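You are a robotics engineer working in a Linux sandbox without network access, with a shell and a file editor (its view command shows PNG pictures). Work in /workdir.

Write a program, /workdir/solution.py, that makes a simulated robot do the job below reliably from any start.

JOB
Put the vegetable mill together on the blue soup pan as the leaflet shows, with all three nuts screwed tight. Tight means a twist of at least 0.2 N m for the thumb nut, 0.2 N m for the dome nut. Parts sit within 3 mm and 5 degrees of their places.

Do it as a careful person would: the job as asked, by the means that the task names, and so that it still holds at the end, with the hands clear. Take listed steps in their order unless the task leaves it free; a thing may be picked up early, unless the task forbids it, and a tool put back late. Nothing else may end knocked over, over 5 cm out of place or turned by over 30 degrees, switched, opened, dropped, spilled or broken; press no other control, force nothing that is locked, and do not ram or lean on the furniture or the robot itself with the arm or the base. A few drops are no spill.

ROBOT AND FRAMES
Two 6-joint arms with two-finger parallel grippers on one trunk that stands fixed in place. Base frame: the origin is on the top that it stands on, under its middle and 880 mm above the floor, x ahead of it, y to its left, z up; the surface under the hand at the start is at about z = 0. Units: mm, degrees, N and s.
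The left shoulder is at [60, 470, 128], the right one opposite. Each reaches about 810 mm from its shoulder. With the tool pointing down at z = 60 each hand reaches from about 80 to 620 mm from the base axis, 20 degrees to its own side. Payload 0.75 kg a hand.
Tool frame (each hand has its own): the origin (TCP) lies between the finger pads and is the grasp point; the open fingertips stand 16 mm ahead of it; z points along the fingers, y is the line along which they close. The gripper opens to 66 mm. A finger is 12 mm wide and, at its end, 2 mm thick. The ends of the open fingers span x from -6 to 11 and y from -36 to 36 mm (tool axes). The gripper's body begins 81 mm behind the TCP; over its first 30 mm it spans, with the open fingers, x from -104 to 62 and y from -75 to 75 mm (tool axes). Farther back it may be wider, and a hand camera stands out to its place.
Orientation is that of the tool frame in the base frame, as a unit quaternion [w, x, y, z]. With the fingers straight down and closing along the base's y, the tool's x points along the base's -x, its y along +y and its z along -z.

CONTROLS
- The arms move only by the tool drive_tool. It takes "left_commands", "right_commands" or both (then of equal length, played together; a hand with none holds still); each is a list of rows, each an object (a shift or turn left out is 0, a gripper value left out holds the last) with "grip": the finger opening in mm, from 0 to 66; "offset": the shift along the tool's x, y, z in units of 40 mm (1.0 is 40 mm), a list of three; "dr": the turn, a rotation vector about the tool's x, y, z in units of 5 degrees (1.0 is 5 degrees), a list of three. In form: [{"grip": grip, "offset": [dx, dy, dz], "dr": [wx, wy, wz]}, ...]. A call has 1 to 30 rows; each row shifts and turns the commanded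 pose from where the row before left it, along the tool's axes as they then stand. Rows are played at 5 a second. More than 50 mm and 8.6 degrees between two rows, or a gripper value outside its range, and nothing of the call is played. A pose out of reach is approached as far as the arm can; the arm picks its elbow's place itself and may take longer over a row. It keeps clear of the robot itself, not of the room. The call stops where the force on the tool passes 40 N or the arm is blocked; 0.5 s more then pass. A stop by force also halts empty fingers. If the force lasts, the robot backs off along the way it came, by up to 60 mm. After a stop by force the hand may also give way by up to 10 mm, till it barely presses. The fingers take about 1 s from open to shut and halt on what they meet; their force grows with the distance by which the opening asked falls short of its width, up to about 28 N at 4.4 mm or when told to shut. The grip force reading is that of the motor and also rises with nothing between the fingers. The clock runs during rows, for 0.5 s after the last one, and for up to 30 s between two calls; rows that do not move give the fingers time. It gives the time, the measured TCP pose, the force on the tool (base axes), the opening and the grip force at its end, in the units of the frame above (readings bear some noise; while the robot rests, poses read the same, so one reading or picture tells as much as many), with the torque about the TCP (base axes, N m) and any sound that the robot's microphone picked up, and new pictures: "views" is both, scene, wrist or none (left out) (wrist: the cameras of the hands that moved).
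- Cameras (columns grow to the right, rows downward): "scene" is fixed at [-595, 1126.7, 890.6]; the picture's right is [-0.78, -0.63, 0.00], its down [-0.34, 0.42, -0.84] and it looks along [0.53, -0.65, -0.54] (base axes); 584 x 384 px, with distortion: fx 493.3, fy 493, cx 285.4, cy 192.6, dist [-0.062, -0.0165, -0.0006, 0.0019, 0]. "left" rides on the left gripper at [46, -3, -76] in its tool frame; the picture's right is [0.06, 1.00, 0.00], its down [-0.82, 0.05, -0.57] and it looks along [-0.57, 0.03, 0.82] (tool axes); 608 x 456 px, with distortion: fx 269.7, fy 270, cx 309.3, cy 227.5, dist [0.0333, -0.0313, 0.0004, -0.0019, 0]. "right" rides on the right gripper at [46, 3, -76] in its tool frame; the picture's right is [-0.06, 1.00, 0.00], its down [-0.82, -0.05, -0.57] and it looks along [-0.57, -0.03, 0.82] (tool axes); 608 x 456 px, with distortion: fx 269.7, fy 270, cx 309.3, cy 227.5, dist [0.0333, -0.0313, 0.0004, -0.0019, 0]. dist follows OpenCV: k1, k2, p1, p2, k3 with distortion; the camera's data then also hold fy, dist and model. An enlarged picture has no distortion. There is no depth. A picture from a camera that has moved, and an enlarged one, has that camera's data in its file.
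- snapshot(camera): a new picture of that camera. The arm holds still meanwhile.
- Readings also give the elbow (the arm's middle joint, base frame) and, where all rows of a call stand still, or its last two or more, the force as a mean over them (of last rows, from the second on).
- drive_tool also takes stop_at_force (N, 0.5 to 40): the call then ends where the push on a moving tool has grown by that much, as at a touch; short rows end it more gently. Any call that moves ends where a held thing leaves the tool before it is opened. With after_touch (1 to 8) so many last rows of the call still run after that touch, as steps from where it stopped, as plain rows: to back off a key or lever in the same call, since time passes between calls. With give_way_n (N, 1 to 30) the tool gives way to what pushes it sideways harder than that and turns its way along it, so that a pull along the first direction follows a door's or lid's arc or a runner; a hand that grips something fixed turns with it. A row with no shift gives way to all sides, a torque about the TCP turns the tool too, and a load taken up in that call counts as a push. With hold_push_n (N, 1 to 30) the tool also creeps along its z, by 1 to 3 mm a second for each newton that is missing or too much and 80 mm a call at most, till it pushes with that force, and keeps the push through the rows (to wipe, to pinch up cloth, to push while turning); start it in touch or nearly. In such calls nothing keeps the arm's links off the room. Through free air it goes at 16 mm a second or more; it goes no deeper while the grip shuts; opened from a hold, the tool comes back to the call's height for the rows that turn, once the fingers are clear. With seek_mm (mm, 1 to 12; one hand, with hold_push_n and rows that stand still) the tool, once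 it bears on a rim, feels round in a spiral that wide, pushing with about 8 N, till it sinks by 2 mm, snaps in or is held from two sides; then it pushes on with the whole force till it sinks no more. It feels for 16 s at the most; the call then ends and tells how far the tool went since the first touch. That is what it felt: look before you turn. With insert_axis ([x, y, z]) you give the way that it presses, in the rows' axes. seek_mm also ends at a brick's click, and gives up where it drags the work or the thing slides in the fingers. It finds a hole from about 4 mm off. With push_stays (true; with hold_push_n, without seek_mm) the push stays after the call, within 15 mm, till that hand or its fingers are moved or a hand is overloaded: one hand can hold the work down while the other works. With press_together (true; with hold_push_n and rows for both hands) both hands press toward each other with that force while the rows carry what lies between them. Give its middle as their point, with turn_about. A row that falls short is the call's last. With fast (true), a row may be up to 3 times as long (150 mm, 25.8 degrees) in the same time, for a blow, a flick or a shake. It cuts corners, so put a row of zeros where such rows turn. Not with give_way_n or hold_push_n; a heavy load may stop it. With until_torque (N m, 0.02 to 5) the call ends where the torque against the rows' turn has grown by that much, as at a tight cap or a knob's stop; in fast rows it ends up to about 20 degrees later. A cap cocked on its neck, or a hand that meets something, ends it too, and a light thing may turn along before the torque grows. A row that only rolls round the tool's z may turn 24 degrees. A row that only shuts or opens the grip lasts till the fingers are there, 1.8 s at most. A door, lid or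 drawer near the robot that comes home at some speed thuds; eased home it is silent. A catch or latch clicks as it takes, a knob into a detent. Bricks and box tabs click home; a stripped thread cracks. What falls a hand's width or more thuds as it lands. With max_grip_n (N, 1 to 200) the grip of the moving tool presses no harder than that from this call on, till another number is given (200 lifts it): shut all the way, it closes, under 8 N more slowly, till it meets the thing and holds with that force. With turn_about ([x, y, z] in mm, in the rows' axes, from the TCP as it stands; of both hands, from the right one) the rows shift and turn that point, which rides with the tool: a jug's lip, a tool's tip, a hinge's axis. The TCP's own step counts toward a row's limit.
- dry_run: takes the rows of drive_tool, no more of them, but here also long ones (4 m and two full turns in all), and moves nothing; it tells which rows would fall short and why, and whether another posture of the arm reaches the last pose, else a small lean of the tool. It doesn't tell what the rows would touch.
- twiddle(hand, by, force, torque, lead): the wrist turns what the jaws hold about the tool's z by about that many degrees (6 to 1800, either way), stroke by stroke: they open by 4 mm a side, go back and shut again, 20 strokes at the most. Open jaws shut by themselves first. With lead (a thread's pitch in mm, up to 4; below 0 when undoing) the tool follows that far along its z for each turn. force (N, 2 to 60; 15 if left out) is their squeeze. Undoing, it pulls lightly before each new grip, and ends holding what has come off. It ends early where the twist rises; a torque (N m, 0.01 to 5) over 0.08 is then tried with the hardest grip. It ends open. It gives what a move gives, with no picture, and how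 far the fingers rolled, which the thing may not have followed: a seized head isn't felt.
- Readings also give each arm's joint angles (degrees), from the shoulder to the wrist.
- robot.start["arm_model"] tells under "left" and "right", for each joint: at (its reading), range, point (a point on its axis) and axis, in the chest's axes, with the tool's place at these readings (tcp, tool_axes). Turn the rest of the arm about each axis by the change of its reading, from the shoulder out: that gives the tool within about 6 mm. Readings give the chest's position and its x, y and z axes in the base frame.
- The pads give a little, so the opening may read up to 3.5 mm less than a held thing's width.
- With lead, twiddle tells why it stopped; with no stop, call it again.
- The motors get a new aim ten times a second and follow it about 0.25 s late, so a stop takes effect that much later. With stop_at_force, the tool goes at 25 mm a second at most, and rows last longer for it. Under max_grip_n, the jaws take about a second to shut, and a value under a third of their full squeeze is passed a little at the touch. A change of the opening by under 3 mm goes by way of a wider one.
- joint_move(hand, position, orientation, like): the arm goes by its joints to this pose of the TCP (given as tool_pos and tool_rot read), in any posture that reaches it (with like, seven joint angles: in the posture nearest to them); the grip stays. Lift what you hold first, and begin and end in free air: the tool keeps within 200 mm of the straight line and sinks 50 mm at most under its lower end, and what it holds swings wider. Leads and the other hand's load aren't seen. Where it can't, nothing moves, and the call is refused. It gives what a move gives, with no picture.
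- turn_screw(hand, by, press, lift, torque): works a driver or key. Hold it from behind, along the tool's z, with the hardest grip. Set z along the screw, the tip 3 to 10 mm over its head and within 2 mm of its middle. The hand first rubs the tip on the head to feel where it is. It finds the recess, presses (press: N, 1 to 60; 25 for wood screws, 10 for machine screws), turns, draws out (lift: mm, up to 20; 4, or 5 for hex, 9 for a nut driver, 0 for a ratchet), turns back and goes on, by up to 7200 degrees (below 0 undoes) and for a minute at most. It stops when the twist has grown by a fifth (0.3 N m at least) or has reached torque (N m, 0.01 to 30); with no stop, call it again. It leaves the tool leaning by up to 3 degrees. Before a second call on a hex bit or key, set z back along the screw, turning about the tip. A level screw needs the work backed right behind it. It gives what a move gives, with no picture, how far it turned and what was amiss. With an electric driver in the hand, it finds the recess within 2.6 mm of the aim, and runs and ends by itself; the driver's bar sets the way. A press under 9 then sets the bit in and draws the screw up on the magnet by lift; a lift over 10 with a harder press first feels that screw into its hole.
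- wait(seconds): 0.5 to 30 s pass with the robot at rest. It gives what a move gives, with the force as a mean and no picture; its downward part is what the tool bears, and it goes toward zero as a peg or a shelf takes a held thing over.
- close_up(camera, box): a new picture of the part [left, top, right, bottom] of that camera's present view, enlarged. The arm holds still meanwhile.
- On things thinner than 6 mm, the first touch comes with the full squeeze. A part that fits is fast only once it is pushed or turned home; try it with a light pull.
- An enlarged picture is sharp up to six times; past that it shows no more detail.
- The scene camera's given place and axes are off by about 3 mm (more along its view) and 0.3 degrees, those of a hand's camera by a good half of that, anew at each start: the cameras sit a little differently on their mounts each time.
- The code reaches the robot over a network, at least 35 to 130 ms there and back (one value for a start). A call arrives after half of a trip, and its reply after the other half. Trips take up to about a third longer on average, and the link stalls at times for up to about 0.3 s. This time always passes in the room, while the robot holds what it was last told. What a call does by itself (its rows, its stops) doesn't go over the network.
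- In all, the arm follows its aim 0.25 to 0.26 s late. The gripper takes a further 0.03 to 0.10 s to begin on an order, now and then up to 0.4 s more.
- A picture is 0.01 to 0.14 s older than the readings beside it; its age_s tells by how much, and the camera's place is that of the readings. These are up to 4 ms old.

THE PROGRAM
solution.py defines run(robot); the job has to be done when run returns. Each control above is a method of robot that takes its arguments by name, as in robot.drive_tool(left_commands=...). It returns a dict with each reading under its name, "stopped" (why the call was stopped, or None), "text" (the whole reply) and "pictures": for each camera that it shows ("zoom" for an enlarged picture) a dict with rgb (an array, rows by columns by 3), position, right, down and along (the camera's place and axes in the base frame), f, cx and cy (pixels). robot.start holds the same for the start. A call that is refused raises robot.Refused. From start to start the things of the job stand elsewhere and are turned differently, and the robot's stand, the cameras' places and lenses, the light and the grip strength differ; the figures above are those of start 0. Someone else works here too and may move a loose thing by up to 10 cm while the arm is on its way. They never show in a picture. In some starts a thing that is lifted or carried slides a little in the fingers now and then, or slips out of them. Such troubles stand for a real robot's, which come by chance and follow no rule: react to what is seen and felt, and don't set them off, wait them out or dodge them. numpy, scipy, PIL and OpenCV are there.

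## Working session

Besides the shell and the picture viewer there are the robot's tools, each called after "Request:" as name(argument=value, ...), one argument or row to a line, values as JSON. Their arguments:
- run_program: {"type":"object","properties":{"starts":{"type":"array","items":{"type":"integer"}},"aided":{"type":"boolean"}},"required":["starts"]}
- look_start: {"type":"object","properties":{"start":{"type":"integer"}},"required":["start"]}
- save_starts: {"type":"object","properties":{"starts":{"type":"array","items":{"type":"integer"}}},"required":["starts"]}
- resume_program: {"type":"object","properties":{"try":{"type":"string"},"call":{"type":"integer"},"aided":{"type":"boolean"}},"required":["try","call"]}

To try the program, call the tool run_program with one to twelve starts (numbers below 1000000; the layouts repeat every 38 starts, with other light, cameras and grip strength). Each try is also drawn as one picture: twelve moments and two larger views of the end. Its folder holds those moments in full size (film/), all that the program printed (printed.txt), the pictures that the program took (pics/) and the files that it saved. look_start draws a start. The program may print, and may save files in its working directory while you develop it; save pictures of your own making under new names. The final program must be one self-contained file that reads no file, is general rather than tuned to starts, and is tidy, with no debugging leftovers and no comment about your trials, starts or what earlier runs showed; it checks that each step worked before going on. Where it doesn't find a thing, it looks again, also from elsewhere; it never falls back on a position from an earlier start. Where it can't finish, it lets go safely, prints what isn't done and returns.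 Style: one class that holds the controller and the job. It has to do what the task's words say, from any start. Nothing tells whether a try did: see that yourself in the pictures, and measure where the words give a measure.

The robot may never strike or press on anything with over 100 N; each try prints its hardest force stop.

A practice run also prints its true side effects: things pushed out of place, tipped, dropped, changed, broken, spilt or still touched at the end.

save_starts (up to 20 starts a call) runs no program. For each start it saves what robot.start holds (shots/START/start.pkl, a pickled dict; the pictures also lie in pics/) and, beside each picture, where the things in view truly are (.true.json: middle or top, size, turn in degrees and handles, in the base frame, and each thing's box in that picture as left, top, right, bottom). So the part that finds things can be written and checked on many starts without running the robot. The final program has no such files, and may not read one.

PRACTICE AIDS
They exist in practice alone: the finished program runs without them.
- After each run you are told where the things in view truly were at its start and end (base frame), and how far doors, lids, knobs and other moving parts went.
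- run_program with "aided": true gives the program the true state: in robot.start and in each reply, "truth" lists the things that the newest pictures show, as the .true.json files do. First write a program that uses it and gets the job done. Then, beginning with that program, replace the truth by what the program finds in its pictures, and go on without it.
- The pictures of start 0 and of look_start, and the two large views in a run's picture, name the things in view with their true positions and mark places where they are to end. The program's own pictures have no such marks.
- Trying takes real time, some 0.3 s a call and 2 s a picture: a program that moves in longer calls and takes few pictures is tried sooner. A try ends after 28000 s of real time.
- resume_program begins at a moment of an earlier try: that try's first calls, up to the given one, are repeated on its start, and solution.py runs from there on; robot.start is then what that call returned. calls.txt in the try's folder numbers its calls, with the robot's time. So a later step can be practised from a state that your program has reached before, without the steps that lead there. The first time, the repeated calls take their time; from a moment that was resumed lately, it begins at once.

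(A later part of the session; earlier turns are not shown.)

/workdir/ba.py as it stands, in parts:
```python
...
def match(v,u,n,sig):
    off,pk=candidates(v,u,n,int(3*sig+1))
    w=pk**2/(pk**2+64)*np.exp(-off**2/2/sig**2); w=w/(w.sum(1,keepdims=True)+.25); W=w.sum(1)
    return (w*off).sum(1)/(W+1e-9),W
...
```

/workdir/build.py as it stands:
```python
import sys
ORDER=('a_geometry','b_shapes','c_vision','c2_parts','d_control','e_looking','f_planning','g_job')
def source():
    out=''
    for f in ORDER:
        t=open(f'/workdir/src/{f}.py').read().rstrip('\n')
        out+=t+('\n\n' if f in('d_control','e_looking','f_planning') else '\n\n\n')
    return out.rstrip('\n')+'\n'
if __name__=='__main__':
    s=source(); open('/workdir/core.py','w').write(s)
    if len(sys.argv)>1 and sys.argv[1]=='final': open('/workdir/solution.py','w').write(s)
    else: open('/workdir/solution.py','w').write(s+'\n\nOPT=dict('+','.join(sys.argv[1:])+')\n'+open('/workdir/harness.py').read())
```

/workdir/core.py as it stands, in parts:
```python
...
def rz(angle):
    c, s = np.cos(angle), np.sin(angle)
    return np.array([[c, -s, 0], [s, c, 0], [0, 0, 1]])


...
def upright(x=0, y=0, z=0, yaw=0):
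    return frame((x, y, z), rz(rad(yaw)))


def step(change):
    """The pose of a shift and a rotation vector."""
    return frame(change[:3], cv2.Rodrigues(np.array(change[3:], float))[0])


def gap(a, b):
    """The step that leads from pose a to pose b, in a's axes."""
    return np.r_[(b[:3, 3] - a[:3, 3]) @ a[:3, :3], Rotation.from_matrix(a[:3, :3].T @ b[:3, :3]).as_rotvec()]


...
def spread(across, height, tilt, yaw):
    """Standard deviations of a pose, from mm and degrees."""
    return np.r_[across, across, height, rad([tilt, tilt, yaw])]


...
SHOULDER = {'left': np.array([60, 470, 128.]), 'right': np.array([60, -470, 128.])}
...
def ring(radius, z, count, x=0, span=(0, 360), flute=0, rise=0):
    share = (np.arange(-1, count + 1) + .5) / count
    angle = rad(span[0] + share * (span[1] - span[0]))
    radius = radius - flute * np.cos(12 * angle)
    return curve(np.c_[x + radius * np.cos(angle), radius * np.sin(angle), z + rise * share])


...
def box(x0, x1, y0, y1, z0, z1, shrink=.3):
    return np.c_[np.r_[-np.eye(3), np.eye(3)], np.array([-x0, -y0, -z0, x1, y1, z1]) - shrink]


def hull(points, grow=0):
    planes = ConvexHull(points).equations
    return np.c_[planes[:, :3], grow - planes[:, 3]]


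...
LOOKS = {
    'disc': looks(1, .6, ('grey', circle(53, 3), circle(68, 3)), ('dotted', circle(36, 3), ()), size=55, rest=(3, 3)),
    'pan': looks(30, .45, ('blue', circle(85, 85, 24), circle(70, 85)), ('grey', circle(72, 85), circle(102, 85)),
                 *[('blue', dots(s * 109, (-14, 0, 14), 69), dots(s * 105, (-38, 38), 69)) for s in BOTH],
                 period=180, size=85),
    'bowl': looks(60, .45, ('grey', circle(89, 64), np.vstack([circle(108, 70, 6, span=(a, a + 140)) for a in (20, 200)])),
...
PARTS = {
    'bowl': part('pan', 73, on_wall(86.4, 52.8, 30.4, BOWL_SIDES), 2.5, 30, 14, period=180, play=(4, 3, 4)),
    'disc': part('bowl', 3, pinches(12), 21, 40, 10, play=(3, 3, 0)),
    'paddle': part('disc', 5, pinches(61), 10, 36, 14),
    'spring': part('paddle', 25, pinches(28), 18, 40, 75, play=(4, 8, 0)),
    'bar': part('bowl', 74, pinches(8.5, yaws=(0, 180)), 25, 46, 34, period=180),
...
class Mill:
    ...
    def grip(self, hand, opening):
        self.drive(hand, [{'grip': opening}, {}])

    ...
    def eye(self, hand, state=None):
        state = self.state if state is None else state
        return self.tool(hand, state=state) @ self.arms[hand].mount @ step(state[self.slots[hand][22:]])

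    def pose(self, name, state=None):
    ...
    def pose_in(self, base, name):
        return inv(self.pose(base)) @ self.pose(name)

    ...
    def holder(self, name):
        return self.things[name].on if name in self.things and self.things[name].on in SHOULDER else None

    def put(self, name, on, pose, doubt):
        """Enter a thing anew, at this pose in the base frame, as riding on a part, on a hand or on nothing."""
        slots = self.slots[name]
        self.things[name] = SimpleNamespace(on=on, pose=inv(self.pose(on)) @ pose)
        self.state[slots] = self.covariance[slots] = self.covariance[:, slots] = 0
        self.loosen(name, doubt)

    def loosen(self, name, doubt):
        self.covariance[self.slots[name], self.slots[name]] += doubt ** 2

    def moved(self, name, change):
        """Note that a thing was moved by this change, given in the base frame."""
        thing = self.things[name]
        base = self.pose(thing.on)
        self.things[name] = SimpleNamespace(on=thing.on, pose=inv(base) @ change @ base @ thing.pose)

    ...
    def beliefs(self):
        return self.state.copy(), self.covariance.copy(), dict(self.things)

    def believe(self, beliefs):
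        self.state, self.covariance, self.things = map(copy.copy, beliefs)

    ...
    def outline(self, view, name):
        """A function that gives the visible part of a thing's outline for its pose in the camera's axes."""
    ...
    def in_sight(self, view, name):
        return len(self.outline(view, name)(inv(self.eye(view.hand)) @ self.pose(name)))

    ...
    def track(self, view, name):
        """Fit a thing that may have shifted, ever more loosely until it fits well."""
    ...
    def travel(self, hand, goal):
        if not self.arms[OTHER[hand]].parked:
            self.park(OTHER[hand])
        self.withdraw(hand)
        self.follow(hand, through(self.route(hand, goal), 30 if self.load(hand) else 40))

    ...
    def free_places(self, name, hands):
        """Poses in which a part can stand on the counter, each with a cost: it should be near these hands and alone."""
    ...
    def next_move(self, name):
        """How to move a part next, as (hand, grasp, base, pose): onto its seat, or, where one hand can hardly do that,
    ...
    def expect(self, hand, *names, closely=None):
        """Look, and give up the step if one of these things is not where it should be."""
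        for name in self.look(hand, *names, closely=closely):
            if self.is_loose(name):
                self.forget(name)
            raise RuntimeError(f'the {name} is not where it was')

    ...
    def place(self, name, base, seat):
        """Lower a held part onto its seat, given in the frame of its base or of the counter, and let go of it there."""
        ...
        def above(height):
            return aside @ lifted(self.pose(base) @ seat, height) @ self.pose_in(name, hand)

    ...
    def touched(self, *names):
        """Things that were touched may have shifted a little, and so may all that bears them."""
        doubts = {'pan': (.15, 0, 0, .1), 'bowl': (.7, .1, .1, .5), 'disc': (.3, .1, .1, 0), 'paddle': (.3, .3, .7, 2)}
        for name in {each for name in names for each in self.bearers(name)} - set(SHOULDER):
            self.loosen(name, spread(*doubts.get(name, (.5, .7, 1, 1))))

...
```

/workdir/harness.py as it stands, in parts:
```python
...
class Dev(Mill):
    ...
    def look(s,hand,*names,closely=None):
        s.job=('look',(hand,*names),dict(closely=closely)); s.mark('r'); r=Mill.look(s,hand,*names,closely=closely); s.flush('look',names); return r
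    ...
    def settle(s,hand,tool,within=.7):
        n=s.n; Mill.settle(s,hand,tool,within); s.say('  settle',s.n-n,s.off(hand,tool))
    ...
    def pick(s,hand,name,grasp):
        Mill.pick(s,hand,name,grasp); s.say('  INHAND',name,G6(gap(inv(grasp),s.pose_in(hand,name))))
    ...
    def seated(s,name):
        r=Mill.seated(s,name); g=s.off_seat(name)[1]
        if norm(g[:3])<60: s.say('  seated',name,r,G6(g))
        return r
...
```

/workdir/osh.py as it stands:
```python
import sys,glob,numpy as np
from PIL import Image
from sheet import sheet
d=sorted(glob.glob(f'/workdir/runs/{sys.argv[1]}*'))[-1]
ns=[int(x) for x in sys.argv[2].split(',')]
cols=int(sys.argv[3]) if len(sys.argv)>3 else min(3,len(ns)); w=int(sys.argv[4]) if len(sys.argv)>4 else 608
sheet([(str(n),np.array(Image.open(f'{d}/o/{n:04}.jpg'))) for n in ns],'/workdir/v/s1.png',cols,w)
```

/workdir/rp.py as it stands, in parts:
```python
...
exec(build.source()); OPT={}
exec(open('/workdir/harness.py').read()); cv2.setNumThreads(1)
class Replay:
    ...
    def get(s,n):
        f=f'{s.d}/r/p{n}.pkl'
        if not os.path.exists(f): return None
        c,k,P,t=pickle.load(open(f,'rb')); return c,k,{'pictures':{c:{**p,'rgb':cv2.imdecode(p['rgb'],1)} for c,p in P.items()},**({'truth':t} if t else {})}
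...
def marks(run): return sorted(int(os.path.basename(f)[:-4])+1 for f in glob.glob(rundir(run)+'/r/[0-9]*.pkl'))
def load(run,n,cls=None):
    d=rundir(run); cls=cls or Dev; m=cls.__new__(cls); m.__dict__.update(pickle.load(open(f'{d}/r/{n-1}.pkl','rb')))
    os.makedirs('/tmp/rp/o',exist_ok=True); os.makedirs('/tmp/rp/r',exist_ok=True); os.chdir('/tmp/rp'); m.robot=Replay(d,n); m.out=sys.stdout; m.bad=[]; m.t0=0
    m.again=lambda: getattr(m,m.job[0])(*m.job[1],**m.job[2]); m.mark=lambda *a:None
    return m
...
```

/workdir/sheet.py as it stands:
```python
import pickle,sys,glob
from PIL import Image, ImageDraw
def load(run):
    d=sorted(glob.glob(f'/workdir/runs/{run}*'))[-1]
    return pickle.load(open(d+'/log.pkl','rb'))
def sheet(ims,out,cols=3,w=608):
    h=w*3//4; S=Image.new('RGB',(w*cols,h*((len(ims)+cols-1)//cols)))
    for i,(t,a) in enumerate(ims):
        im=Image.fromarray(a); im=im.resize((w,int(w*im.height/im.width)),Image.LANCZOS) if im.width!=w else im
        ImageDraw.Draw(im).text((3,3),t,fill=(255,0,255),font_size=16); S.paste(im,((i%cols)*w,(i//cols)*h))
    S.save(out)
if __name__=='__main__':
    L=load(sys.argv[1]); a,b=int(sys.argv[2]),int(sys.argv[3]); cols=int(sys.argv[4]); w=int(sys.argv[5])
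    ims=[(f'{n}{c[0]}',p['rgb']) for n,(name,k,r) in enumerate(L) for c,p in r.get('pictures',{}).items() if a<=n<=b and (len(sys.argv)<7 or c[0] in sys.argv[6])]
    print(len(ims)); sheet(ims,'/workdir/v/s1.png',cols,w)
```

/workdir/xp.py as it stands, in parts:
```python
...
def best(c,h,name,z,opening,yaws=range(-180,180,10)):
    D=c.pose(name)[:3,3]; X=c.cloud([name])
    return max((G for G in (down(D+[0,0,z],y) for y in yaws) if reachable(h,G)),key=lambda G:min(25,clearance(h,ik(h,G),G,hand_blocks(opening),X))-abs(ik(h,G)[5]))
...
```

```bash
cd /workdir && awk '/STEP bring/{p=1} p' runs/031_start0/out.txt | cut -c1-200
```

```text
41 STEP bring_pan_near try 0 clock 52 cpu 14
41 STEP install bowl try 0 clock 52 cpu 16
41   way bowl 0.3 left (37 -78 53) lean 30 (370 218 74)
41   way bowl inf None
42   route l (251 582 96) z [314, 314, 93, 93] q (57 -20 143 -32 67 24) 0.1s
44   look 44 l *bowl:74
44      cmp bowl est-true (7.1 3.2 -0.1) yaw -1 tilt 0.4/0 true (332 509 0) -154.0
46   look 46 l *bowl:73
46      cmp bowl est-true (7.1 3.3 -0.1) yaw -1 tilt 0.4/0 true (332 509 0) -154.0
48   look 48 l *bowl:78
48      cmp bowl est-true (7.2 3.5 -0.1) yaw -1 tilt 0.4/0 true (332 509 0) -154.0
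49   settle 0 (-0.0 0.3 0.3 -0.1 -0.1 -0.3)
50   closed bowl 2.4
52   look 52 l *bowl:78
52      cmp bowl est-true (7.7 1.6 1.9) yaw -1 tilt 1.1/1 true (328 509 41) -156.0
52   INHAND bowl (2.4 -0.3 0.4 -0.3 0.2 -2.1)
52   route l (447 253 168) z [95, 121, 167, 167] q (-20 31 62 -22 109 42) 0.0s
54   look 54 l *bowl:64 *pan:83
54      cmp bowl est-true (6.1 -1.8 2.2) yaw -1 tilt 0.9/1 true (365 219 115) 90.0
54      cmp pan est-true (5.0 -1.5 0.6) yaw -1 tilt 0.3/0 true (360 220 0) -90.0
55   settle 1 (-0.6 -0.2 -0.3 0.3 -0.2 0.0)
56   look 56 l *bowl:73 *pan:75
56      cmp bowl est-true (6.4 -2.0 0.7) yaw -1 tilt 0.3/1 true (364 221 93) 90.0
56      cmp pan est-true (5.3 -1.5 0.7) yaw -1 tilt 0.2/0 true (360 220 0) -90.0
57   settle 1 (-0.5 -0.0 0.6 0.1 0.1 0.0)
62   SINK (1.0 -0.4 10.1 -0.1 -0.2 0.2) 14.0/0 11.2/0 10.5/4 10.1/11
63   look 63 l *bowl:74
63      cmp bowl est-true (6.4 -2.1 -0.7) yaw -1 tilt 0.4/0 true (366 220 85) 90.0
63   seated bowl False (-0.7 -7.0 10.6 0.5 0.0 -0.9)
63 TROUBLE the bowl does not go home @ ['install', 'place']
64 STEP install bowl try 1 clock 84 cpu 18
64   seated bowl False (-0.2 -7.6 31.2 0.4 -0.3 -1.3)
64   way bowl 0.1 left (37 -77 52) lean 30 (365 219 74)
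64   way bowl inf None
64   route l (442 255 168) z [156, 156, 167, 167] q (-20 29 65 -21 107 41) 0.0s
66   look 66 l *bowl:67 *pan:82
66      cmp bowl est-true (5.8 -2.7 -0.3) yaw -1 tilt 0.4/0 true (358 220 111) 90.0
66      cmp pan est-true (5.3 -1.4 0.7) yaw -1 tilt 0.2/0 true (360 220 0) -90.0
70   settle 4 (-0.9 -0.1 0.8 -0.0 -0.1 0.0)
71   look 71 l *bowl:69 *pan:83
71      cmp bowl est-true (5.7 -1.4 1.1) yaw -1 tilt 0.3/0 true (359 220 95) 91.0
71      cmp pan est-true (5.4 -1.3 0.7) yaw -1 tilt 0.2/0 true (360 220 0) -90.0
73   settle 2 (-0.0 -0.3 0.6 -0.1 0.0 -0.1)
80   SINK (1.0 0.4 -0.9 0.0 -0.2 0.1) 12.9/0 10.4/-3 7.3/-2 4.1/-1 1.8/-5 1.4/-2 -0.9/2
81   look 81 l *bowl:75
81      cmp bowl est-true (6.2 -1.9 -0.4) yaw -1 tilt 0.3/0 true (361 221 73) 91.0
81   seated bowl True (0.5 -1.8 -1.1 0.3 0.1 0.4)
85   look 85 l *bowl:67 spri:75 pan:19 padd:70 boar:9 bar:80
85      cmp bowl est-true (9.5 -1.8 -1.1) yaw 0 tilt 0.1/0 true (361 221 73) 91.0
85   seated bowl False (1.3 -4.0 -1.7 0.2 -0.1 1.9)
85   way bowl 0.6 left (37 -78 53) lean 30 (366 218 74)
85   way bowl inf None
86   route l (470 269 168) z [165, 165, 167, 167] q (-18 35 55 -21 113 -137) 0.0s
88   look 88 l *bowl:68 pan:31
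88      cmp bowl est-true (9.0 -1.7 -0.9) yaw 0 tilt 0.2/0 true (361 221 73) 91.0
90   look 90 l *bowl:66 pan:28
90      cmp bowl est-true (8.9 -1.5 -0.9) yaw 0 tilt 0.3/0 true (361 221 73) 91.0
92   look 92 l *bowl:67 pan:22
92      cmp bowl est-true (8.9 -1.4 -0.9) yaw 0 tilt 0.3/0 true (361 221 73) 91.0
97   settle 4 (0.6 -0.8 0.8 -0.2 -0.1 -0.0)
98   closed bowl 2.4
100   look 100 l *bowl:64 pan:74
100      cmp bowl est-true (6.6 -1.3 1.3) yaw -0 tilt 0.1/0 true (363 223 106) 90.0
100   INHAND bowl (2.7 1.6 -1.8 -0.5 0.5 -1.2)
100   route l (286 184 170) z [160, 236, 236, 171] q (-69 2 105 33 79 -12) 0.1s
103   look 103 l *bowl:77 padd:72 *pan:84
103      cmp bowl est-true (6.4 -2.7 5.2) yaw 0 tilt 2.2/2 true (359 223 108) -91.0
103      cmp pan est-true (6.7 -1.3 0.7) yaw -1 tilt 0.2/0 true (360 220 0) -90.0
104   settle 1 (-0.7 -0.1 0.2 0.4 0.2 0.2)
105   look 105 l *bowl:75 padd:76 *pan:71
105      cmp bowl est-true (7.1 -0.2 1.3) yaw 1 tilt 0.3/0 true (359 219 94) -91.0
105      cmp pan est-true (6.9 -1.4 0.8) yaw -1 tilt 0.3/0 true (360 220 0) -90.0
109   settle 4 (-0.3 -0.2 0.4 -0.2 0.2 0.1)
119   SINK (0.4 -0.1 -0.3 0.1 0.1 -0.1) 16.1/-1 14.3/-2 11.6/0 9.4/-0 7.5/-1 5.5/-1 3.0/0 0.0/0 -0.2/3
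120   look 120 l *bowl:80 padd:60
120      cmp bowl est-true (7.6 -1.0 0.2) yaw -0 tilt 0.2/0 true (360 219 73) -91.0
120   seated bowl True (0.6 1.0 -0.6 0.1 0.3 -0.4)
124   look 124 l padd:70 *bowl:73 spri:55 nut1:80 bar:78 boar:58 pan:50
124      cmp bowl est-true (8.3 -2.1 -0.4) yaw -0 tilt 0.3/0 true (360 219 73) -91.0
124   seated bowl True (1.5 1.2 -1.3 0.1 0.5 -0.4)
124 STEP install disc try 0 clock 146 cpu 21
124   way disc 0.0 left (0 0 21) lean 0 (369 217 76)
124   way disc inf None
125   route l (296 20 78) z [176, 178, 178, 80] q (-63 33 70 1 78 21) 0.1s
127   look 127 l nut2:77 bar:77 *disc:81 boar:34 leaf:77 padd:85 dome:44
127      cmp disc est-true (8.2 -0.4 -1.0)  tilt 0.2/0 true (288 20 9) 90.0
129   look 129 l nut2:81 bar:80 *disc:76 boar:24 dome:45
129      cmp disc est-true (8.2 -0.6 -1.0)  tilt 0.4/0 true (288 20 9) 90.0
131   look 131 l bar:80 *disc:79 dome:36 boar:14 nut2:78
131      cmp disc est-true (8.2 -0.9 -1.0)  tilt 0.4/0 true (288 20 9) 90.0
135   settle 3 (0.2 0.0 -0.7 -0.0 0.3 -0.1)
136   closed disc 21.1
138   look 138 l *disc:82 boar:82 bar:0
138      cmp disc est-true (8.1 -2.2 1.5)  tilt 0.0/0 true (290 23 50) 90.0
138   INHAND disc (0.2 -0.5 0.8 -0.0 -0.2 -0.0)
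138   route l (368 217 134) z [70, 221, 221, 132] q (-40 9 97 1 76 6) 0.1s
140   look 140 l *disc:81 *bowl:94
140      cmp disc est-true (9.1 -1.4 1.2)  tilt 0.4/0 true (360 219 118) 130.0
140      cmp bowl est-true (9.1 -2.9 -0.5) yaw -0 tilt 0.3/0 true (360 219 73) -91.0
142   settle 2 (0.4 -1.0 -0.3 0.1 0.4 -0.2)
144   look 143 l *disc:81 *bowl:92
144   look 144 l *disc:62 *bowl:0
144      cmp disc est-true (8.5 -1.5 0.6)  tilt 0.5/0 true (361 218 93) 129.0
144      cmp bowl est-true (9.1 -2.9 -0.5) yaw -0 tilt 0.3/0 true (360 219 73) -91.0
148   settle 4 (0.3 -0.2 0.0 0.0 -0.0 0.0)
155   SINK (-0.0 0.5 0.4 -0.2 0.1 0.2) 10.2/2 7.6/1 4.2/3 2.3/1 0.9/5 0.5/11
156   look 156 l *disc:82 bowl:59
156      cmp disc est-true (8.6 -1.9 1.4)  tilt 0.1/0 true (360 220 76) 129.0
156   seated disc False (0.2 3.2 2.4 -0.1 0.2 0.4)
156 TROUBLE the disc does not go home @ ['install', 'place']
157 STEP install disc try 1 clock 182 cpu 24
157   seated disc False (-0.2 3.8 27.7 0.3 0.2 0.4)
157   way disc 0.0 left (-0 1 20) lean 0 (371 216 75)
157   way disc inf None
157   route l (370 216 133) z [122, 122, 132, 132] q (-40 10 96 1 75 7) 0.0s
159   look 159 l *disc:82 *bowl:91
159      cmp disc est-true (9.1 -1.1 1.1)  tilt 0.5/0 true (362 217 112) 128.0
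159      cmp bowl est-true (11.3 -3.6 -1.0) yaw -0 tilt 0.2/0 true (359 219 73) -91.0
161   settle 2 (-0.4 -1.1 -1.8 0.0 0.2 0.1)
163   look 162 l *disc:78 *bowl:85
163   look 163 l *disc:63 *bowl:0
163      cmp disc est-true (8.2 -1.6 0.6)  tilt 0.2/0 true (362 216 90) 129.0
163      cmp bowl est-true (11.5 -3.4 -1.0) yaw -0 tilt 0.2/0 true (359 219 73) -91.0
167   settle 4 (-0.1 -0.2 1.5 0.1 -0.3 -0.1)
173   SINK (-0.1 -0.6 5.6 -0.0 -0.3 0.4) 12.1/5 9.1/2 8.3/5 6.1/14 5.6/17
174   look 174 l *disc:77 bowl:0
174      cmp disc est-true (9.5 -1.9 6.1)  tilt 5.0/5 true (362 217 75) 127.0
174   seated disc False (0.0 -1.0 6.0 -5.0 -0.0 0.5)
174 TROUBLE the disc does not go home @ ['install', 'place']
175 STEP install disc try 2 clock 195 cpu 25
175   seated disc False (-0.2 0.5 24.7 -4.3 -0.2 0.4)
175   way disc 0.0 left (-0 -0 19) lean 5 (371 216 75)
175   way disc inf None
175   route l (372 215 133) z [119, 119, 133, 133] q (-40 13 92 2 81 6) 0.0s
177   look 177 l *disc:80 *bowl:93
177      cmp disc est-true (8.9 -1.4 0.6)  tilt 0.5/1 true (365 218 114) 126.0
177      cmp bowl est-true (9.5 -2.6 -1.0) yaw 1 tilt 0.2/0 true (361 218 73) -92.0
179   settle 2 (-1.0 0.2 -0.7 0.3 0.2 0.2)
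181   look 180 l *disc:81 *bowl:0
181   look 181 l *disc:61 *bowl:0
181      cmp disc est-true (9.3 -1.2 0.3)  tilt 0.4/0 true (362 217 92) 127.0
181      cmp bowl est-true (9.5 -2.6 -1.0) yaw 1 tilt 0.2/0 true (361 218 73) -92.0
181 TROUBLE the bowl is not where it was @ ['install', 'place', 'expect']
181 END clock 198 cpu 26 
   bowl (2.1 2.4 -1.9 -0.0 0.4 -0.4)
```

```bash
cd /workdir && awk '/STEP bring/{p=1} p' runs/031_start12/out.txt | cut -c1-200
```

```text
64 STEP bring_pan_near try 0 clock 122 cpu 26
64   SLIDE pan (-37.3 -21.5 -0.2 0.0 0.0 0.0)
64   way pan 0.2 left (74 42 80) lean 0 (350 157 0)
65   route r (180 -400 326) z [311, 311, 318, 318] q (31 -39 105 -1 116 32) 0.0s
66   route l (328 194 130) z [328, 328, 130, 130] q (-45 7 100 -1 76 -77) 0.0s
68   look 68 l bowl:85 *pan:14
68      cmp pan est-true (68.1 -12.0 0.4) yaw 3 tilt 0.4/0 true (303 132 0) -93.0
68 TROUBLE the pan is not where it was @ ['bring_pan_near', 'slide', 'slide', 'reach', 'expect']
68 STEP bring_pan_near try 1 clock 130 cpu 28
69   route l (362 188 320) z [124, 124, 317, 317] q (-38 3 70 -10 95 -151) 0.0s
71   survey 71 l disc:97 bowl:76 boar:56 nut2:81 *pan:103 leaf:0
71      cmp pan est-true (10.7 -0.3 -0.2) yaw 0 tilt 0.6/0 true (296 133 0) -94.0
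71 STEP install bowl try 0 clock 135 cpu 30
71   way bowl 0.1 left (37 -78 53) lean 30 (307 134 73)
71   way bowl inf None
72   route l (332 463 95) z [319, 319, 97, 97] q (20 -15 139 -38 58 6) 0.0s
74   look 74 l *bowl:76
74      cmp bowl est-true (10.5 0.1 -0.1) yaw -0 tilt 0.2/0 true (383 369 0) -171.0
76   look 76 l *bowl:76
76      cmp bowl est-true (10.6 0.1 -0.1) yaw -0 tilt 0.2/0 true (383 369 0) -171.0
78   look 78 l *bowl:77
78      cmp bowl est-true (10.5 0.1 -0.1) yaw -0 tilt 0.2/0 true (383 369 0) -171.0
83   settle 4 (0.7 0.5 -0.4 -0.2 0.4 0.3)
84   closed bowl 2.3
86   look 86 l *bowl:81
86      cmp bowl est-true (9.9 1.8 -0.1) yaw 1 tilt 0.3/0 true (380 368 43) -172.0
86   INHAND bowl (3.6 1.4 -0.9 -0.3 0.4 -0.5)
86   route l (388 162 168) z [98, 146, 173, 173] q (-32 30 63 -26 108 32) 0.0s
88   look 88 l *bowl:62 spri:67 padd:13 *pan:67
88      cmp bowl est-true (13.5 0.9 5.2) yaw 0 tilt 1.5/2 true (300 131 106) 87.0
88      cmp pan est-true (11.2 0.1 -0.0) yaw 0 tilt 0.8/0 true (296 133 0) -94.0
89   settle 1 (-0.8 0.1 -1.9 0.8 -0.0 -0.1)
91   look 90 l *bowl:70 spri:0 padd:39 bar:74 *pan:72
91   look 91 l spri:0
91      cmp bowl est-true (12.3 0.1 1.3) yaw 0 tilt 0.4/1 true (294 134 91) 86.0
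91      cmp pan est-true (11.3 0.0 0.0) yaw 0 tilt 0.7/0 true (296 133 0) -94.0
95   settle 4 (0.0 0.1 2.3 -0.2 0.1 0.1)
105   SINK (0.2 0.2 -0.3 0.1 0.2 0.2) 16.8/-1 13.2/-2 9.9/-0 8.1/-3 7.2/-1 4.6/-0 2.1/0 -0.2/2 -0.3/8
106   look 106 l *bowl:69 padd:31 bar:76
106      cmp bowl est-true (11.9 0.3 0.3) yaw -0 tilt 0.3/0 true (296 133 73) 87.0
106   seated bowl True (0.0 -1.1 0.2 0.5 -0.1 0.3)
110   look 110 l padd:62 *bowl:71 bar:78 spri:65 boar:68
110      cmp bowl est-true (12.1 -0.2 0.2) yaw 0 tilt 0.0/0 true (296 133 73) 87.0
110   seated bowl True (-0.4 -0.8 0.2 0.7 -0.5 0.9)
110 STEP install disc try 0 clock 173 cpu 32
110   way disc 4.3 left (-1 2 22) lean 15 (308 133 76)
110   way disc 0.1 right (0 0 21) lean 0 (150 0 0)
110   way disc 0.0 left (0 0 21) lean 0 (308 133 76)
110   way disc 0.3 right (0 0 21) lean 0 (120 60 0)
111   route l (180 400 326) z [174, 174, 328, 328] q (-30 -37 102 -1 118 -32) 0.0s
112   route r (300 -81 80) z [318, 318, 76, 76] q (58 23 88 -1 72 16) 0.0s
114   look 114 r *disc:79 bar:74 boar:76 padd:90
114      cmp disc est-true (12.1 0.2 0.9)  tilt 0.2/0 true (288 -80 9) 90.0
114 TROUBLE the disc has moved @ ['install', 'pick', 'pick', 'reach']
114 STEP install disc try 1 clock 185 cpu 35
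114   way disc 4.4 left (-2 2 22) lean 15 (308 133 76)
114   way disc 0.6 right (0 0 21) lean 0 (150 0 0)
115   route r (180 -400 326) z [64, 64, 319, 319] q (31 -39 105 -1 116 31) 0.0s
116   route l (300 -65 81) z [328, 328, 130, 78] q (-63 41 56 -8 73 27) 0.1s
118   look 118 l cran:71 dome:74 bar:81 *disc:75
118      cmp disc est-true (12.0 0.2 1.0)  tilt 0.1/0 true (288 -80 9) 90.0
120   look 120 l cran:74 dome:73 bar:80 *disc:74
120      cmp disc est-true (11.9 0.4 1.0)  tilt 0.1/0 true (288 -80 9) 90.0
122   look 122 l cran:78 bar:84 *disc:74 dome:70
122      cmp disc est-true (11.9 0.4 1.0)  tilt 0.1/0 true (288 -80 9) 90.0
125   settle 2 (-0.4 0.2 -0.4 0.1 0.3 -0.1)
126   closed disc 20.9
128   look 128 l cran:77 *disc:76 bar:79
128      cmp disc est-true (11.4 0.9 2.3)  tilt 1.0/1 true (289 -79 41) 90.0
128   INHAND disc (0.0 0.0 -0.1 0.0 -0.1 -0.1)
128   route l (306 135 137) z [66, 472, 149, 135] q (-54 4 104 1 61 -9) 0.5s
131   look 131 l *disc:79 *bowl:89
131      cmp disc est-true (11.3 1.3 1.1)  tilt 0.8/0 true (294 132 120) 143.0
131      cmp bowl est-true (12.2 0.4 0.6) yaw 0 tilt 0.1/0 true (296 133 73) 87.0
132   settle 1 (-0.7 0.3 0.3 -0.3 0.1 -0.1)
134   look 133 l *disc:79 *bowl:78
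134   look 134 l *disc:64 *bowl:0
134      cmp disc est-true (11.0 0.8 1.5)  tilt 0.4/0 true (297 133 92) 143.0
134      cmp bowl est-true (12.2 0.3 0.5) yaw 0 tilt 0.1/0 true (296 133 73) 87.0
137   settle 3 (-0.2 0.5 -0.1 -0.4 0.0 -0.1)
144   SINK (0.4 0.0 0.7 -0.3 0.1 -0.1) 10.2/1 7.8/3 5.1/3 2.6/2 1.0/6 0.7/6
145   look 145 l bowl:78 *disc:76
145      cmp disc est-true (11.5 0.2 0.5)  tilt 0.2/0 true (297 133 76) 144.0
145   seated disc True (0.6 -0.5 -0.0 -0.2 -0.0 -0.3)
149   look 149 l bowl:78 *disc:77 spri:65 padd:71
149      cmp disc est-true (10.9 -0.1 -0.1)  tilt 0.6/0 true (297 133 76) 144.0
149   seated disc True (0.4 -0.2 -0.3 0.7 -0.0 0.1)
149 STEP install paddle try 0 clock 227 cpu 39
149   way paddle 4.5 left (4 2 72) lean 30 (308 133 81)
149   way paddle inf None
150   route l (428 -54 127) z [142, 176, 176, 123] q (-54 41 52 -3 60 6) 0.1s
152   look 152 l bar:79 dome:74 *padd:70 cran:73 spri:68 boar:82
152      cmp paddle est-true (12.2 0.9 -0.1) yaw 0 tilt 0.4/0 true (432 -80 12) 90.0
154   look 154 l bar:78 *padd:73 spri:63 cran:80 boar:84
154      cmp paddle est-true (12.1 0.8 -0.2) yaw 0 tilt 0.3/0 true (432 -80 12) 90.0
156   look 156 l bar:77 *padd:76 spri:59 cran:72 dome:73 boar:85
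156      cmp paddle est-true (12.2 0.9 -0.2) yaw 0 tilt 0.3/0 true (432 -80 12) 90.0
157   settle 0 (-0.0 -0.2 0.2 0.3 0.2 -0.1)
158   closed paddle 9.9
160   look 160 l bar:71 dome:76 *padd:69 cran:68 boar:67
160      cmp paddle est-true (11.8 1.7 0.8) yaw 0 tilt 0.8/1 true (433 -79 46) 90.0
160   INHAND paddle (-0.1 0.5 0.4 0.5 0.1 0.1)
160   route l (305 135 195) z [115, 243, 243, 190] q (-56 -7 109 6 52 -13) 0.1s
162   look 162 l bowl:67 cran:79 nut1:82 *padd:35 bar:83 *disc:22 boar:60
162      cmp paddle est-true (11.0 1.6 4.0) yaw 2 tilt 0.6/1 true (295 128 130) 100.0
162      cmp disc est-true (10.9 1.0 0.1)  tilt 0.6/0 true (297 133 76) 144.0
162 TROUBLE the paddle is not where it was @ ['install', 'place', 'expect']
162 STEP install paddle try 1 clock 245 cpu 42
162   seated paddle False (-3.3 2.6 52.9 -0.3 1.1 0.2)
162   way paddle 1.7 left (4 2 72) lean 30 (308 134 81)
162   way paddle inf None
162   route l (305 137 195) z [201, 201, 190, 190] q (-56 -7 109 6 52 -12) 0.0s
164   look 164 l bowl:72 nut1:81 *padd:67 bar:83 *disc:17 cran:73
164      cmp paddle est-true (11.0 3.0 1.4) yaw 1 tilt 1.4/1 true (298 133 119) 100.0
164      cmp disc est-true (10.9 1.1 0.2)  tilt 0.6/0 true (297 133 76) 144.0
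164 TROUBLE the disc is not where it was @ ['install', 'place', 'expect']
164 END clock 246 cpu 42 
   bowl (-0.1 -0.3 0.3 0.7 -0.4 0.6) 
   disc (0.4 -0.3 -0.2 0.7 -0.0 0.1)
```

```bash
cd /workdir && python3 osh.py 031_start0 85,140,143,156,159,180
```

```text
(no output)
```

View /workdir/v/s1.png

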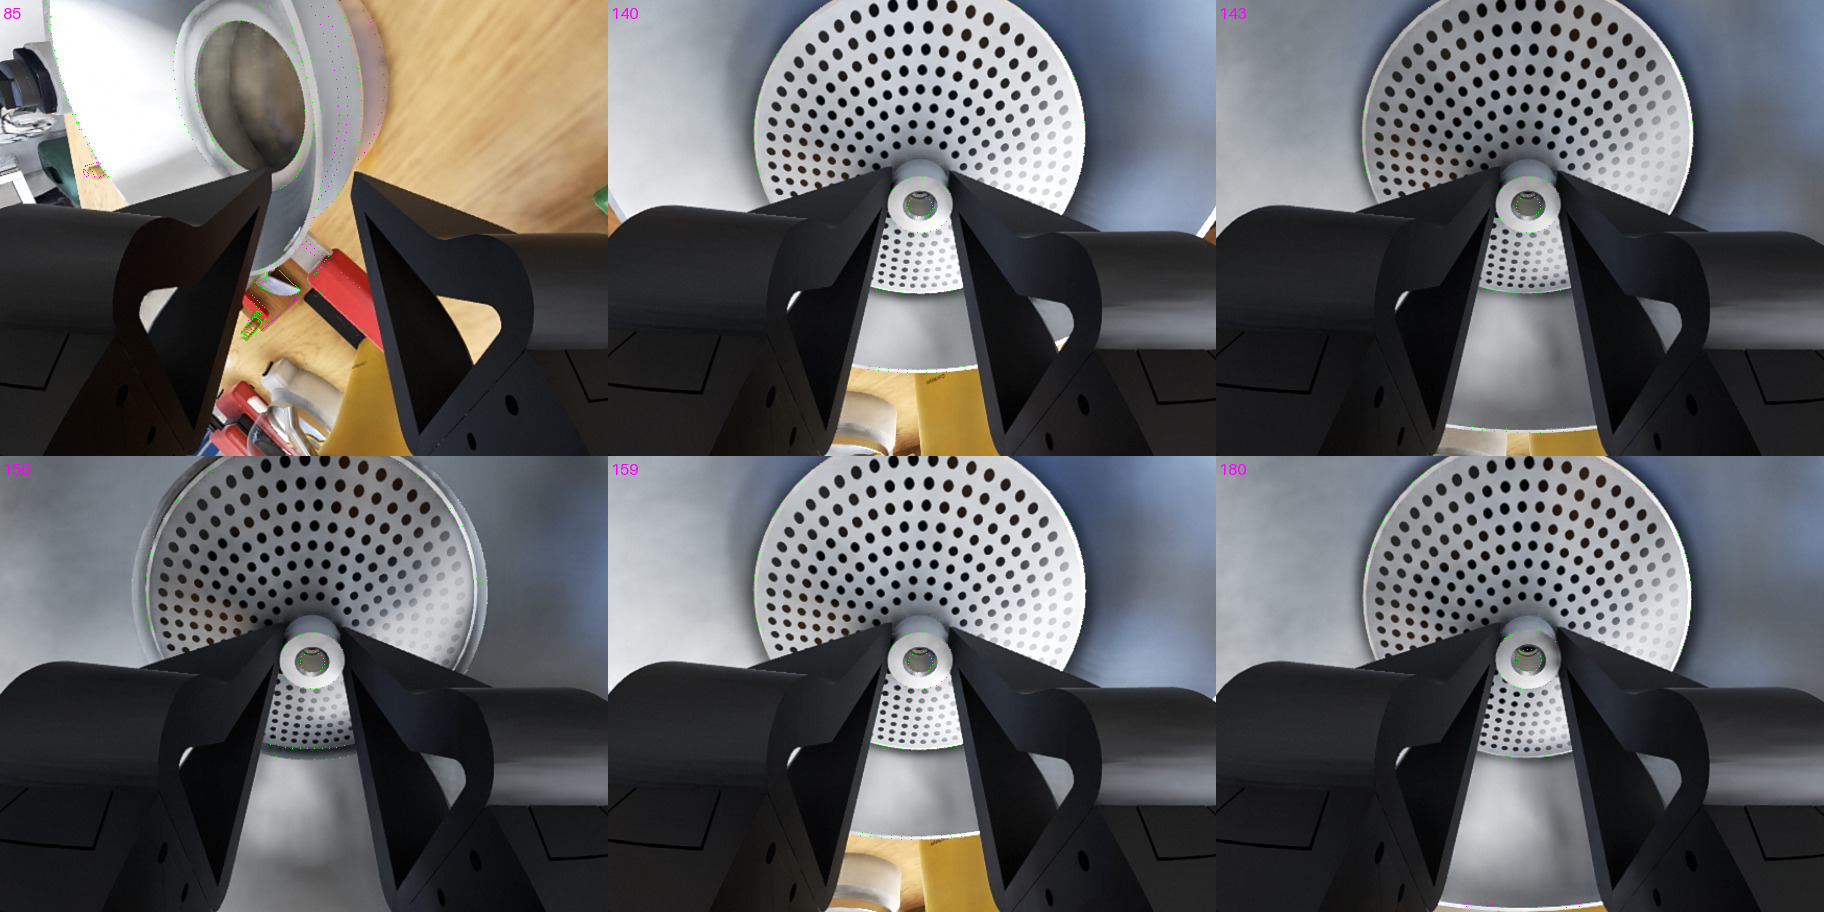

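```bash
cd /workdir && python3 osh.py 031_start12 160,162,164; python3 rp.py 031_start12 162 v | cut -c1-170
```

```text
      fit bowl 0.67 sd (1.2 1.1 1.2 0.2 0.2 0.8) moved (1.1 -0.3 0.3 -0.1 -0.1 -0.1)
      fit crank 0.79 sd (1.1 0.5 0.7 0.2 0.1 0.2) moved (-0.1 0.3 0.5 0.1 -0.1 0.1)
      fit nut 1 0.82 sd (0.3 0.4 0.5 0.4 0.4 0.9) moved (0.1 -0.4 0.5 0.0 0.0 0.2)
      fit paddle 0.35 sd (0.4 0.3 0.4 0.5 0.5 0.5) moved (0.0 0.0 0.0 0.0 0.0 0.0)
      fit paddle 0.34 sd (2.0 2.0 1.5 2.1 2.1 3.0) moved (0.0 0.0 0.0 0.0 0.0 0.0)
      fit paddle 0.42 sd (6.0 6.0 4.5 6.0 6.0 9.0) moved (0.0 0.0 0.0 0.0 0.0 0.0)
      fit bar 0.83 sd (0.2 0.4 0.3 0.2 0.1 0.1) moved (-0.0 -0.1 0.1 -0.0 -0.0 -0.0)
      fit disc 0.22 sd (0.3 0.3 0.3 0.2 0.2 2.0) moved (0.0 0.0 0.0 0.0 0.0 0.0)
      fit disc 0.23 sd (2.0 2.0 1.5 2.0 2.0 3.6) moved (0.0 0.0 0.0 0.0 0.0 0.0)
      fit disc 0.23 sd (6.0 6.0 4.5 6.0 6.0 9.2) moved (0.0 0.0 0.0 0.0 0.0 0.0)
      fit board 0.60 sd (0.2 0.4 0.3 0.1 0.1 0.1) moved (0.1 -0.1 0.0 -0.0 -0.0 -0.1)
162   look 162 l bowl:67 cran:79 nut1:82 *padd:35 bar:83 *disc:22 boar:60
162      cmp paddle est-true (11.0 1.6 4.0) yaw 2 tilt 0.6/1 true (295 128 130) 100.0
162      cmp disc est-true (10.9 1.0 0.1)  tilt 0.6/0 true (297 133 76) 144.0
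['paddle', 'disc']
```

View /workdir/v/s1.png

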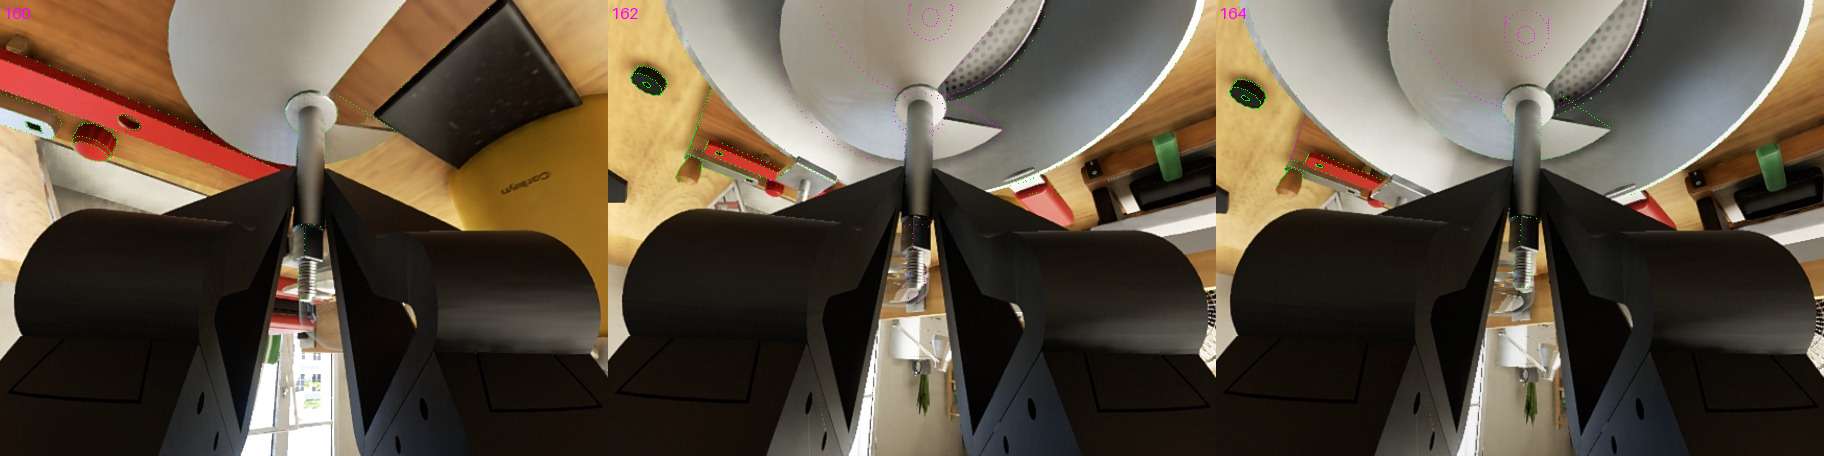

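```bash
cd /workdir && cat > ed.py <<'E'
import glob
def sub(old,new,count=1):
    hits=[f for f in sorted(glob.glob('/workdir/src/*.py'))+['/workdir/harness.py'] if old in open(f).read()]
    n=sum(open(f).read().count(old) for f in hits)
    assert n==count,(n,hits,old[:70])
    for f in hits:
        t=open(f).read(); open(f,'w').write(t.replace(old,new))
E
python3 - <<'E'
from ed import sub
# exact slopes at a turned guess
sub("""        flow = np.concatenate([flow, np.cross(points[:, None], flow)], 2) @ unit
""","""        turn, half = step(unit @ guess)[:3, :3], step(unit @ guess / 2)[:3, :3]
        flow = np.concatenate([flow @ turn.T, np.cross(points[:, None], flow) @ half.T], 2) @ unit
""")
sub("look.rest[1], 30))","look.rest[1], 30 if len(look.yaws) > 1 else 8))")
# blade hides
sub("""        [box(-3.7, 3.7, -3.7, 3.7, 70, 89)], [ring(30, 22, 16), ring(4, 0, 4)]),""",
"""        [box(-3.7, 3.7, -3.7, 3.7, 70, 89)]
        + [hull([rz(rad(-90 - angle)) @ (radius, 0, 2 + .077 * angle) for radius in (12, 55)
                 for angle in range(first, first + 46, 15)]) for first in range(0, 270, 45)],
        [ring(30, 22, 16), ring(4, 0, 4)]),""")
# relative seat
sub("best, places = (cost, hand, grasp, part.on, seat), self.free_places(name, SHOULDER) if cost > detour else []",
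    "best, places = (cost, hand, grasp, part.on, seat), self.free_places(name, SHOULDER) if cost > detour else []")
sub("""            hand, grasp, base, seat = self.next_move(name)
            if not self.holder(name):
                self.pick(hand, name, grasp)
            self.place(name, base, inv(self.pose(base)) @ seat)
""","""            hand, grasp, base, seat = self.next_move(name)
            if not self.holder(name):
                self.pick(hand, name, grasp)
            self.place(name, base, seat)
""")
sub("""            raise RuntimeError(f'no hand can move the {name}')
        return best[1:]""","""            raise RuntimeError(f'no hand can move the {name}')
        return *best[1:4], inv(self.pose(best[3])) @ best[4]""")
sub("""            if norm(change[:3]) > 15 or deg(norm(change[3:])) > 12:""","""            if norm(change[:3]) > 15 or deg(norm(change[3:])) > 20:""")
sub("""        return [name for name in names if not found.get(name)]""","""        return [name for name in names if not found.get(name) and counts[name] >= 20]""")
sub("""def part(on, height, grasps, width, opening, entry, period=15, rest=0, places=(0,), play=(3, 5, 5)):""",
    """def part(on, height, grasps, width, opening, entry, period=15, rest=0, places=(0,), play=(3, 5, 5), firm=(1.5, 2)):""")
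sub("""play (mm, tilt, yaw) is how far off it may sit.\"\"\"""","""play (mm, tilt, yaw) is how far off it may sit,
    and firm (mm, tilt) how well the seat fixes its height and tilt.\"\"\"""")
sub("entry=entry, rest=rest,\n","entry=entry, rest=rest, firm=firm,\n")
sub("period=180, play=(4, 3, 4)),","period=180, play=(4, 3, 4), firm=(.15, .1)),")
sub("10, play=(3, 3, 0)),","10, play=(3, 3, 0), firm=(.2, .2)),")
sub("10, 36, 14),","10, 36, 14, firm=(.3, 2)),")
sub("46, 34, period=180),","46, 34, period=180, firm=(.4, .3)),")
sub("""'bowl': (.7, .1, .1, .5), 'disc': (.3, .1, .1, 0), 'paddle': (.3, .3, .7, 2)}""","""'bowl': (.7, 0, 0, .5), 'disc': (.3, 0, 0, 0), 'paddle': (.3, .1, .7, 2)}""")
sub("""        arm, names = self.arms[hand], [name, base] if base else [name]
""","""        arm, names = self.arms[hand], [name, 'bowl' if base == 'disc' else base] if base else [name]
""")
sub("""        self.travel(hand, above(entry + 28))
        for height in (8, 2):
            self.loosen(name, spread(.3, .3, .5, .5))
            self.expect(hand, *names, closely=self.pose(name)[:3, 3] if base and height == 2 and name != 'bowl' else None)
            self.settle(hand, above(entry + height), 1.5 if height == 8 or not base else .6)
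""","""        heights = (70, 28, 8, 2) if name in ('disc', 'paddle') and base else (28, 8, 2)
        self.travel(hand, above(entry + heights[0]))
        for height in heights[1:]:
            self.loosen(name, spread(.3, .3, .5, .5))
            self.expect(hand, *names, closely=self.pose(name)[:3, 3] if entry > 10 and len(heights) == 3 and height == 2 and name != 'bowl' else None)
            self.settle(hand, above(entry + height), .6 if height == 2 and base else 1 + height / 10)
""")
sub("""        if base:
            self.touched(name, base)
            self.expect(hand, name)
            if not self.seated(name):
                raise RuntimeError(f'the {name} does not go home')
        self.grip(hand, arm.wide)
        self.put(name, base, self.pose(name), spread(1.5, 1.5, 2, 2))
""","""        self.touched(name, base)
        self.expect(hand, name)
        miss, firm = gap(seat, self.pose_in(base, name)), PARTS[name].firm if base else LOOKS[name].rest
        if base and miss[2] > rest + min(5, (entry - rest) / 2):
            raise RuntimeError(f'the {name} does not go home')
        self.grip(hand, arm.wide)
        seat = seat @ upright(*miss[:2], miss[2] if rest else 0, deg(miss[5]))
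        self.put(name, base, self.pose(base) @ seat, spread(1.5, *firm, 2))
""")
sub("""                 period=180, size=85),""","""                 period=180, size=85, rest=(.2, .15)),""")
E
cat > t_rel.py <<'E'
"""reliability of track under shifts"""
from rp import *
import io,collections
class Q(Dev):
    def say(s,*a): pass
    def flush(s,*a): pass
def cases(runs,every=1):
    for run in runs:
        for n in marks(run)[::every]:
            m=load(run,n,Q)
            if m.job[0]!='look': continue
            hand,*names=m.job[1]; m.job=(m.job[0],m.job[1],{}); m.again(); v=m.arms[hand].view
            for name in names:
                if v.fits.get(name,0)>=.6 and m.in_sight(v,name)>=40: yield run,n,m,v,name
if __name__=='__main__':
    R=collections.defaultdict(list); t=time.time(); rng=np.random.default_rng(1)
    for run,n,m,v,name in cases(sys.argv[2:],int(sys.argv[1])):
        good=m.beliefs(); P=inv(m.eye(v.hand))@m.pose(name); X=m.outline(v,name)(P)[:,:3]; key=name+(' held' if m.holder(name) else '')
        for k in (1,1,2.5):
            m.believe(good); d=rng.normal(size=6)*spread(2,1.5,2,3)*k*[1,1,1,*([1,1] if m.holder(name) else [.2,.2]),len(LOOKS[name].yaws)>1]
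            if not m.holder(name): d[2]*=.3
            m.moved(name,m.pose(name)@step(d)@inv(m.pose(name))); m.loosen(name,spread(.3,.3,.5,.5)); ok=m.track(v,name)
            E=inv(m.eye(v.hand))@m.pose(name); g=gap(P,E); err=norm(g[:3])
            R[key,k].append('o' if ok and err<1.5 else '~' if ok and err<3 else 'X' if ok else '-')
    for k in sorted(R): print(k,''.join(R[k]))
    A=''.join(sum(R.values(),[])); print({c:A.count(c) for c in 'o~X-'},'%.0fs'%(time.time()-t))
E
python3 t_rel.py 1 031_start0 031_start12
```

```text
('bowl', 1) oooooooooooooooooooooooo
('bowl', 2.5) oooooooooooo
('bowl held', 1) ~ooooooooooooooooooooo~ooooooo
('bowl held', 2.5) oooo-oooooooooo
('disc', 1) oooooooooooooooo
('disc', 2.5) ooooooo~
('disc held', 1) ooooooo~oooooooooooooooooo
('disc held', 2.5) ooooooXoooooo
('paddle', 1) oooooo
('paddle', 2.5) ooo
('paddle held', 1) oooo
('paddle held', 2.5) o~
('pan', 1) oooo~ooooo
('pan', 2.5) ~-ooo
{'o': 164, '~': 7, 'X': 1, '-': 2} 31s
```

```bash
cd /workdir && python3 rp.py 031_start12 162 | cut -c1-170; python3 rp.py 031_start12 19 | cut -c1-170; python3 - <<'E'
from ed import sub
sub("""        heights = (70, 28, 8, 2) if name in ('disc', 'paddle') and base else (28, 8, 2)
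""","""        broad = name in ('bowl', 'disc', 'paddle')
        heights = (70, 28, 8, 2) if broad and base else (28, 8, 2)
""")
sub("if entry > 10 and len(heights) == 3 and height == 2 and name != 'bowl' else None)","if base and not broad and height == 2 else None)")
E
cat > o.sh <<'E'
#!/bin/bash
# o.sh run from-call [to-call] : compact log
d=$(ls -d /workdir/runs/$1* | tail -1)
awk -v a=${2:-0} -v b=${3:-99999} '($1+0>=a && $1+0<=b) || $1 !~ /^[0-9]/' $d/out.txt | python3 -c "
import sys,re
out=[]
for l in sys.stdin:
    l=l.rstrip()
    m=re.match(r'\d+ +cmp (.*?) est-true (\(.*?\)) *(yaw \S+)? *tilt (\S+) true (\(.*?\)) (\S+)',l)
    if m: out[-1]+=f' |{m[1][:4]}{m[2]}'+(' y'+m[3][4:] if m[3] else '')+(' t'+m[4] if float(m[4].split('/')[0])>1.5 or float(m[4].split('/')[1])>1.5 else '')+(m[5] if '$T' else '')
    elif ' way ' in l and 'inf None' in l: pass
    else:
        l=re.sub(r' +',' ',l)
        l=re.sub(r' (look|survey) \d+ (.) (.*)',lambda m:' '+m[1][0]+m[2]+' '+' '.join(w for w in m[3].split() if w[0]=='*' or int(w.split(':')[1])<45 or w[:4] in('bowl','pan:')),l)
        l=re.sub(r' z \[.*\] q',' q',l)
        out.append(l)
print('\n'.join(x[:230] for x in out))"
E
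chmod +x o.sh; python3 build.py bad=4
```

```text
162   look 162 l bowl:71 cran:79 nut1:82 *padd:36 bar:83 boar:60 *disc:83
162      cmp paddle est-true (11.0 1.7 3.9) yaw 3 tilt 0.6/1 true (295 128 130) 100.0
162      cmp disc est-true (11.0 0.9 0.3)  tilt 0.5/0 true (297 133 76) 144.0
['paddle']
20   survey 19 l *bowl:95 bar:24 boar:0 padd:19 leaf:0
20   survey 20 l spri:0
20      cmp bowl est-true (-4.0 6.0 0.0) yaw -0 tilt 0.3/0 true (383 369 0) -171.0
None
```

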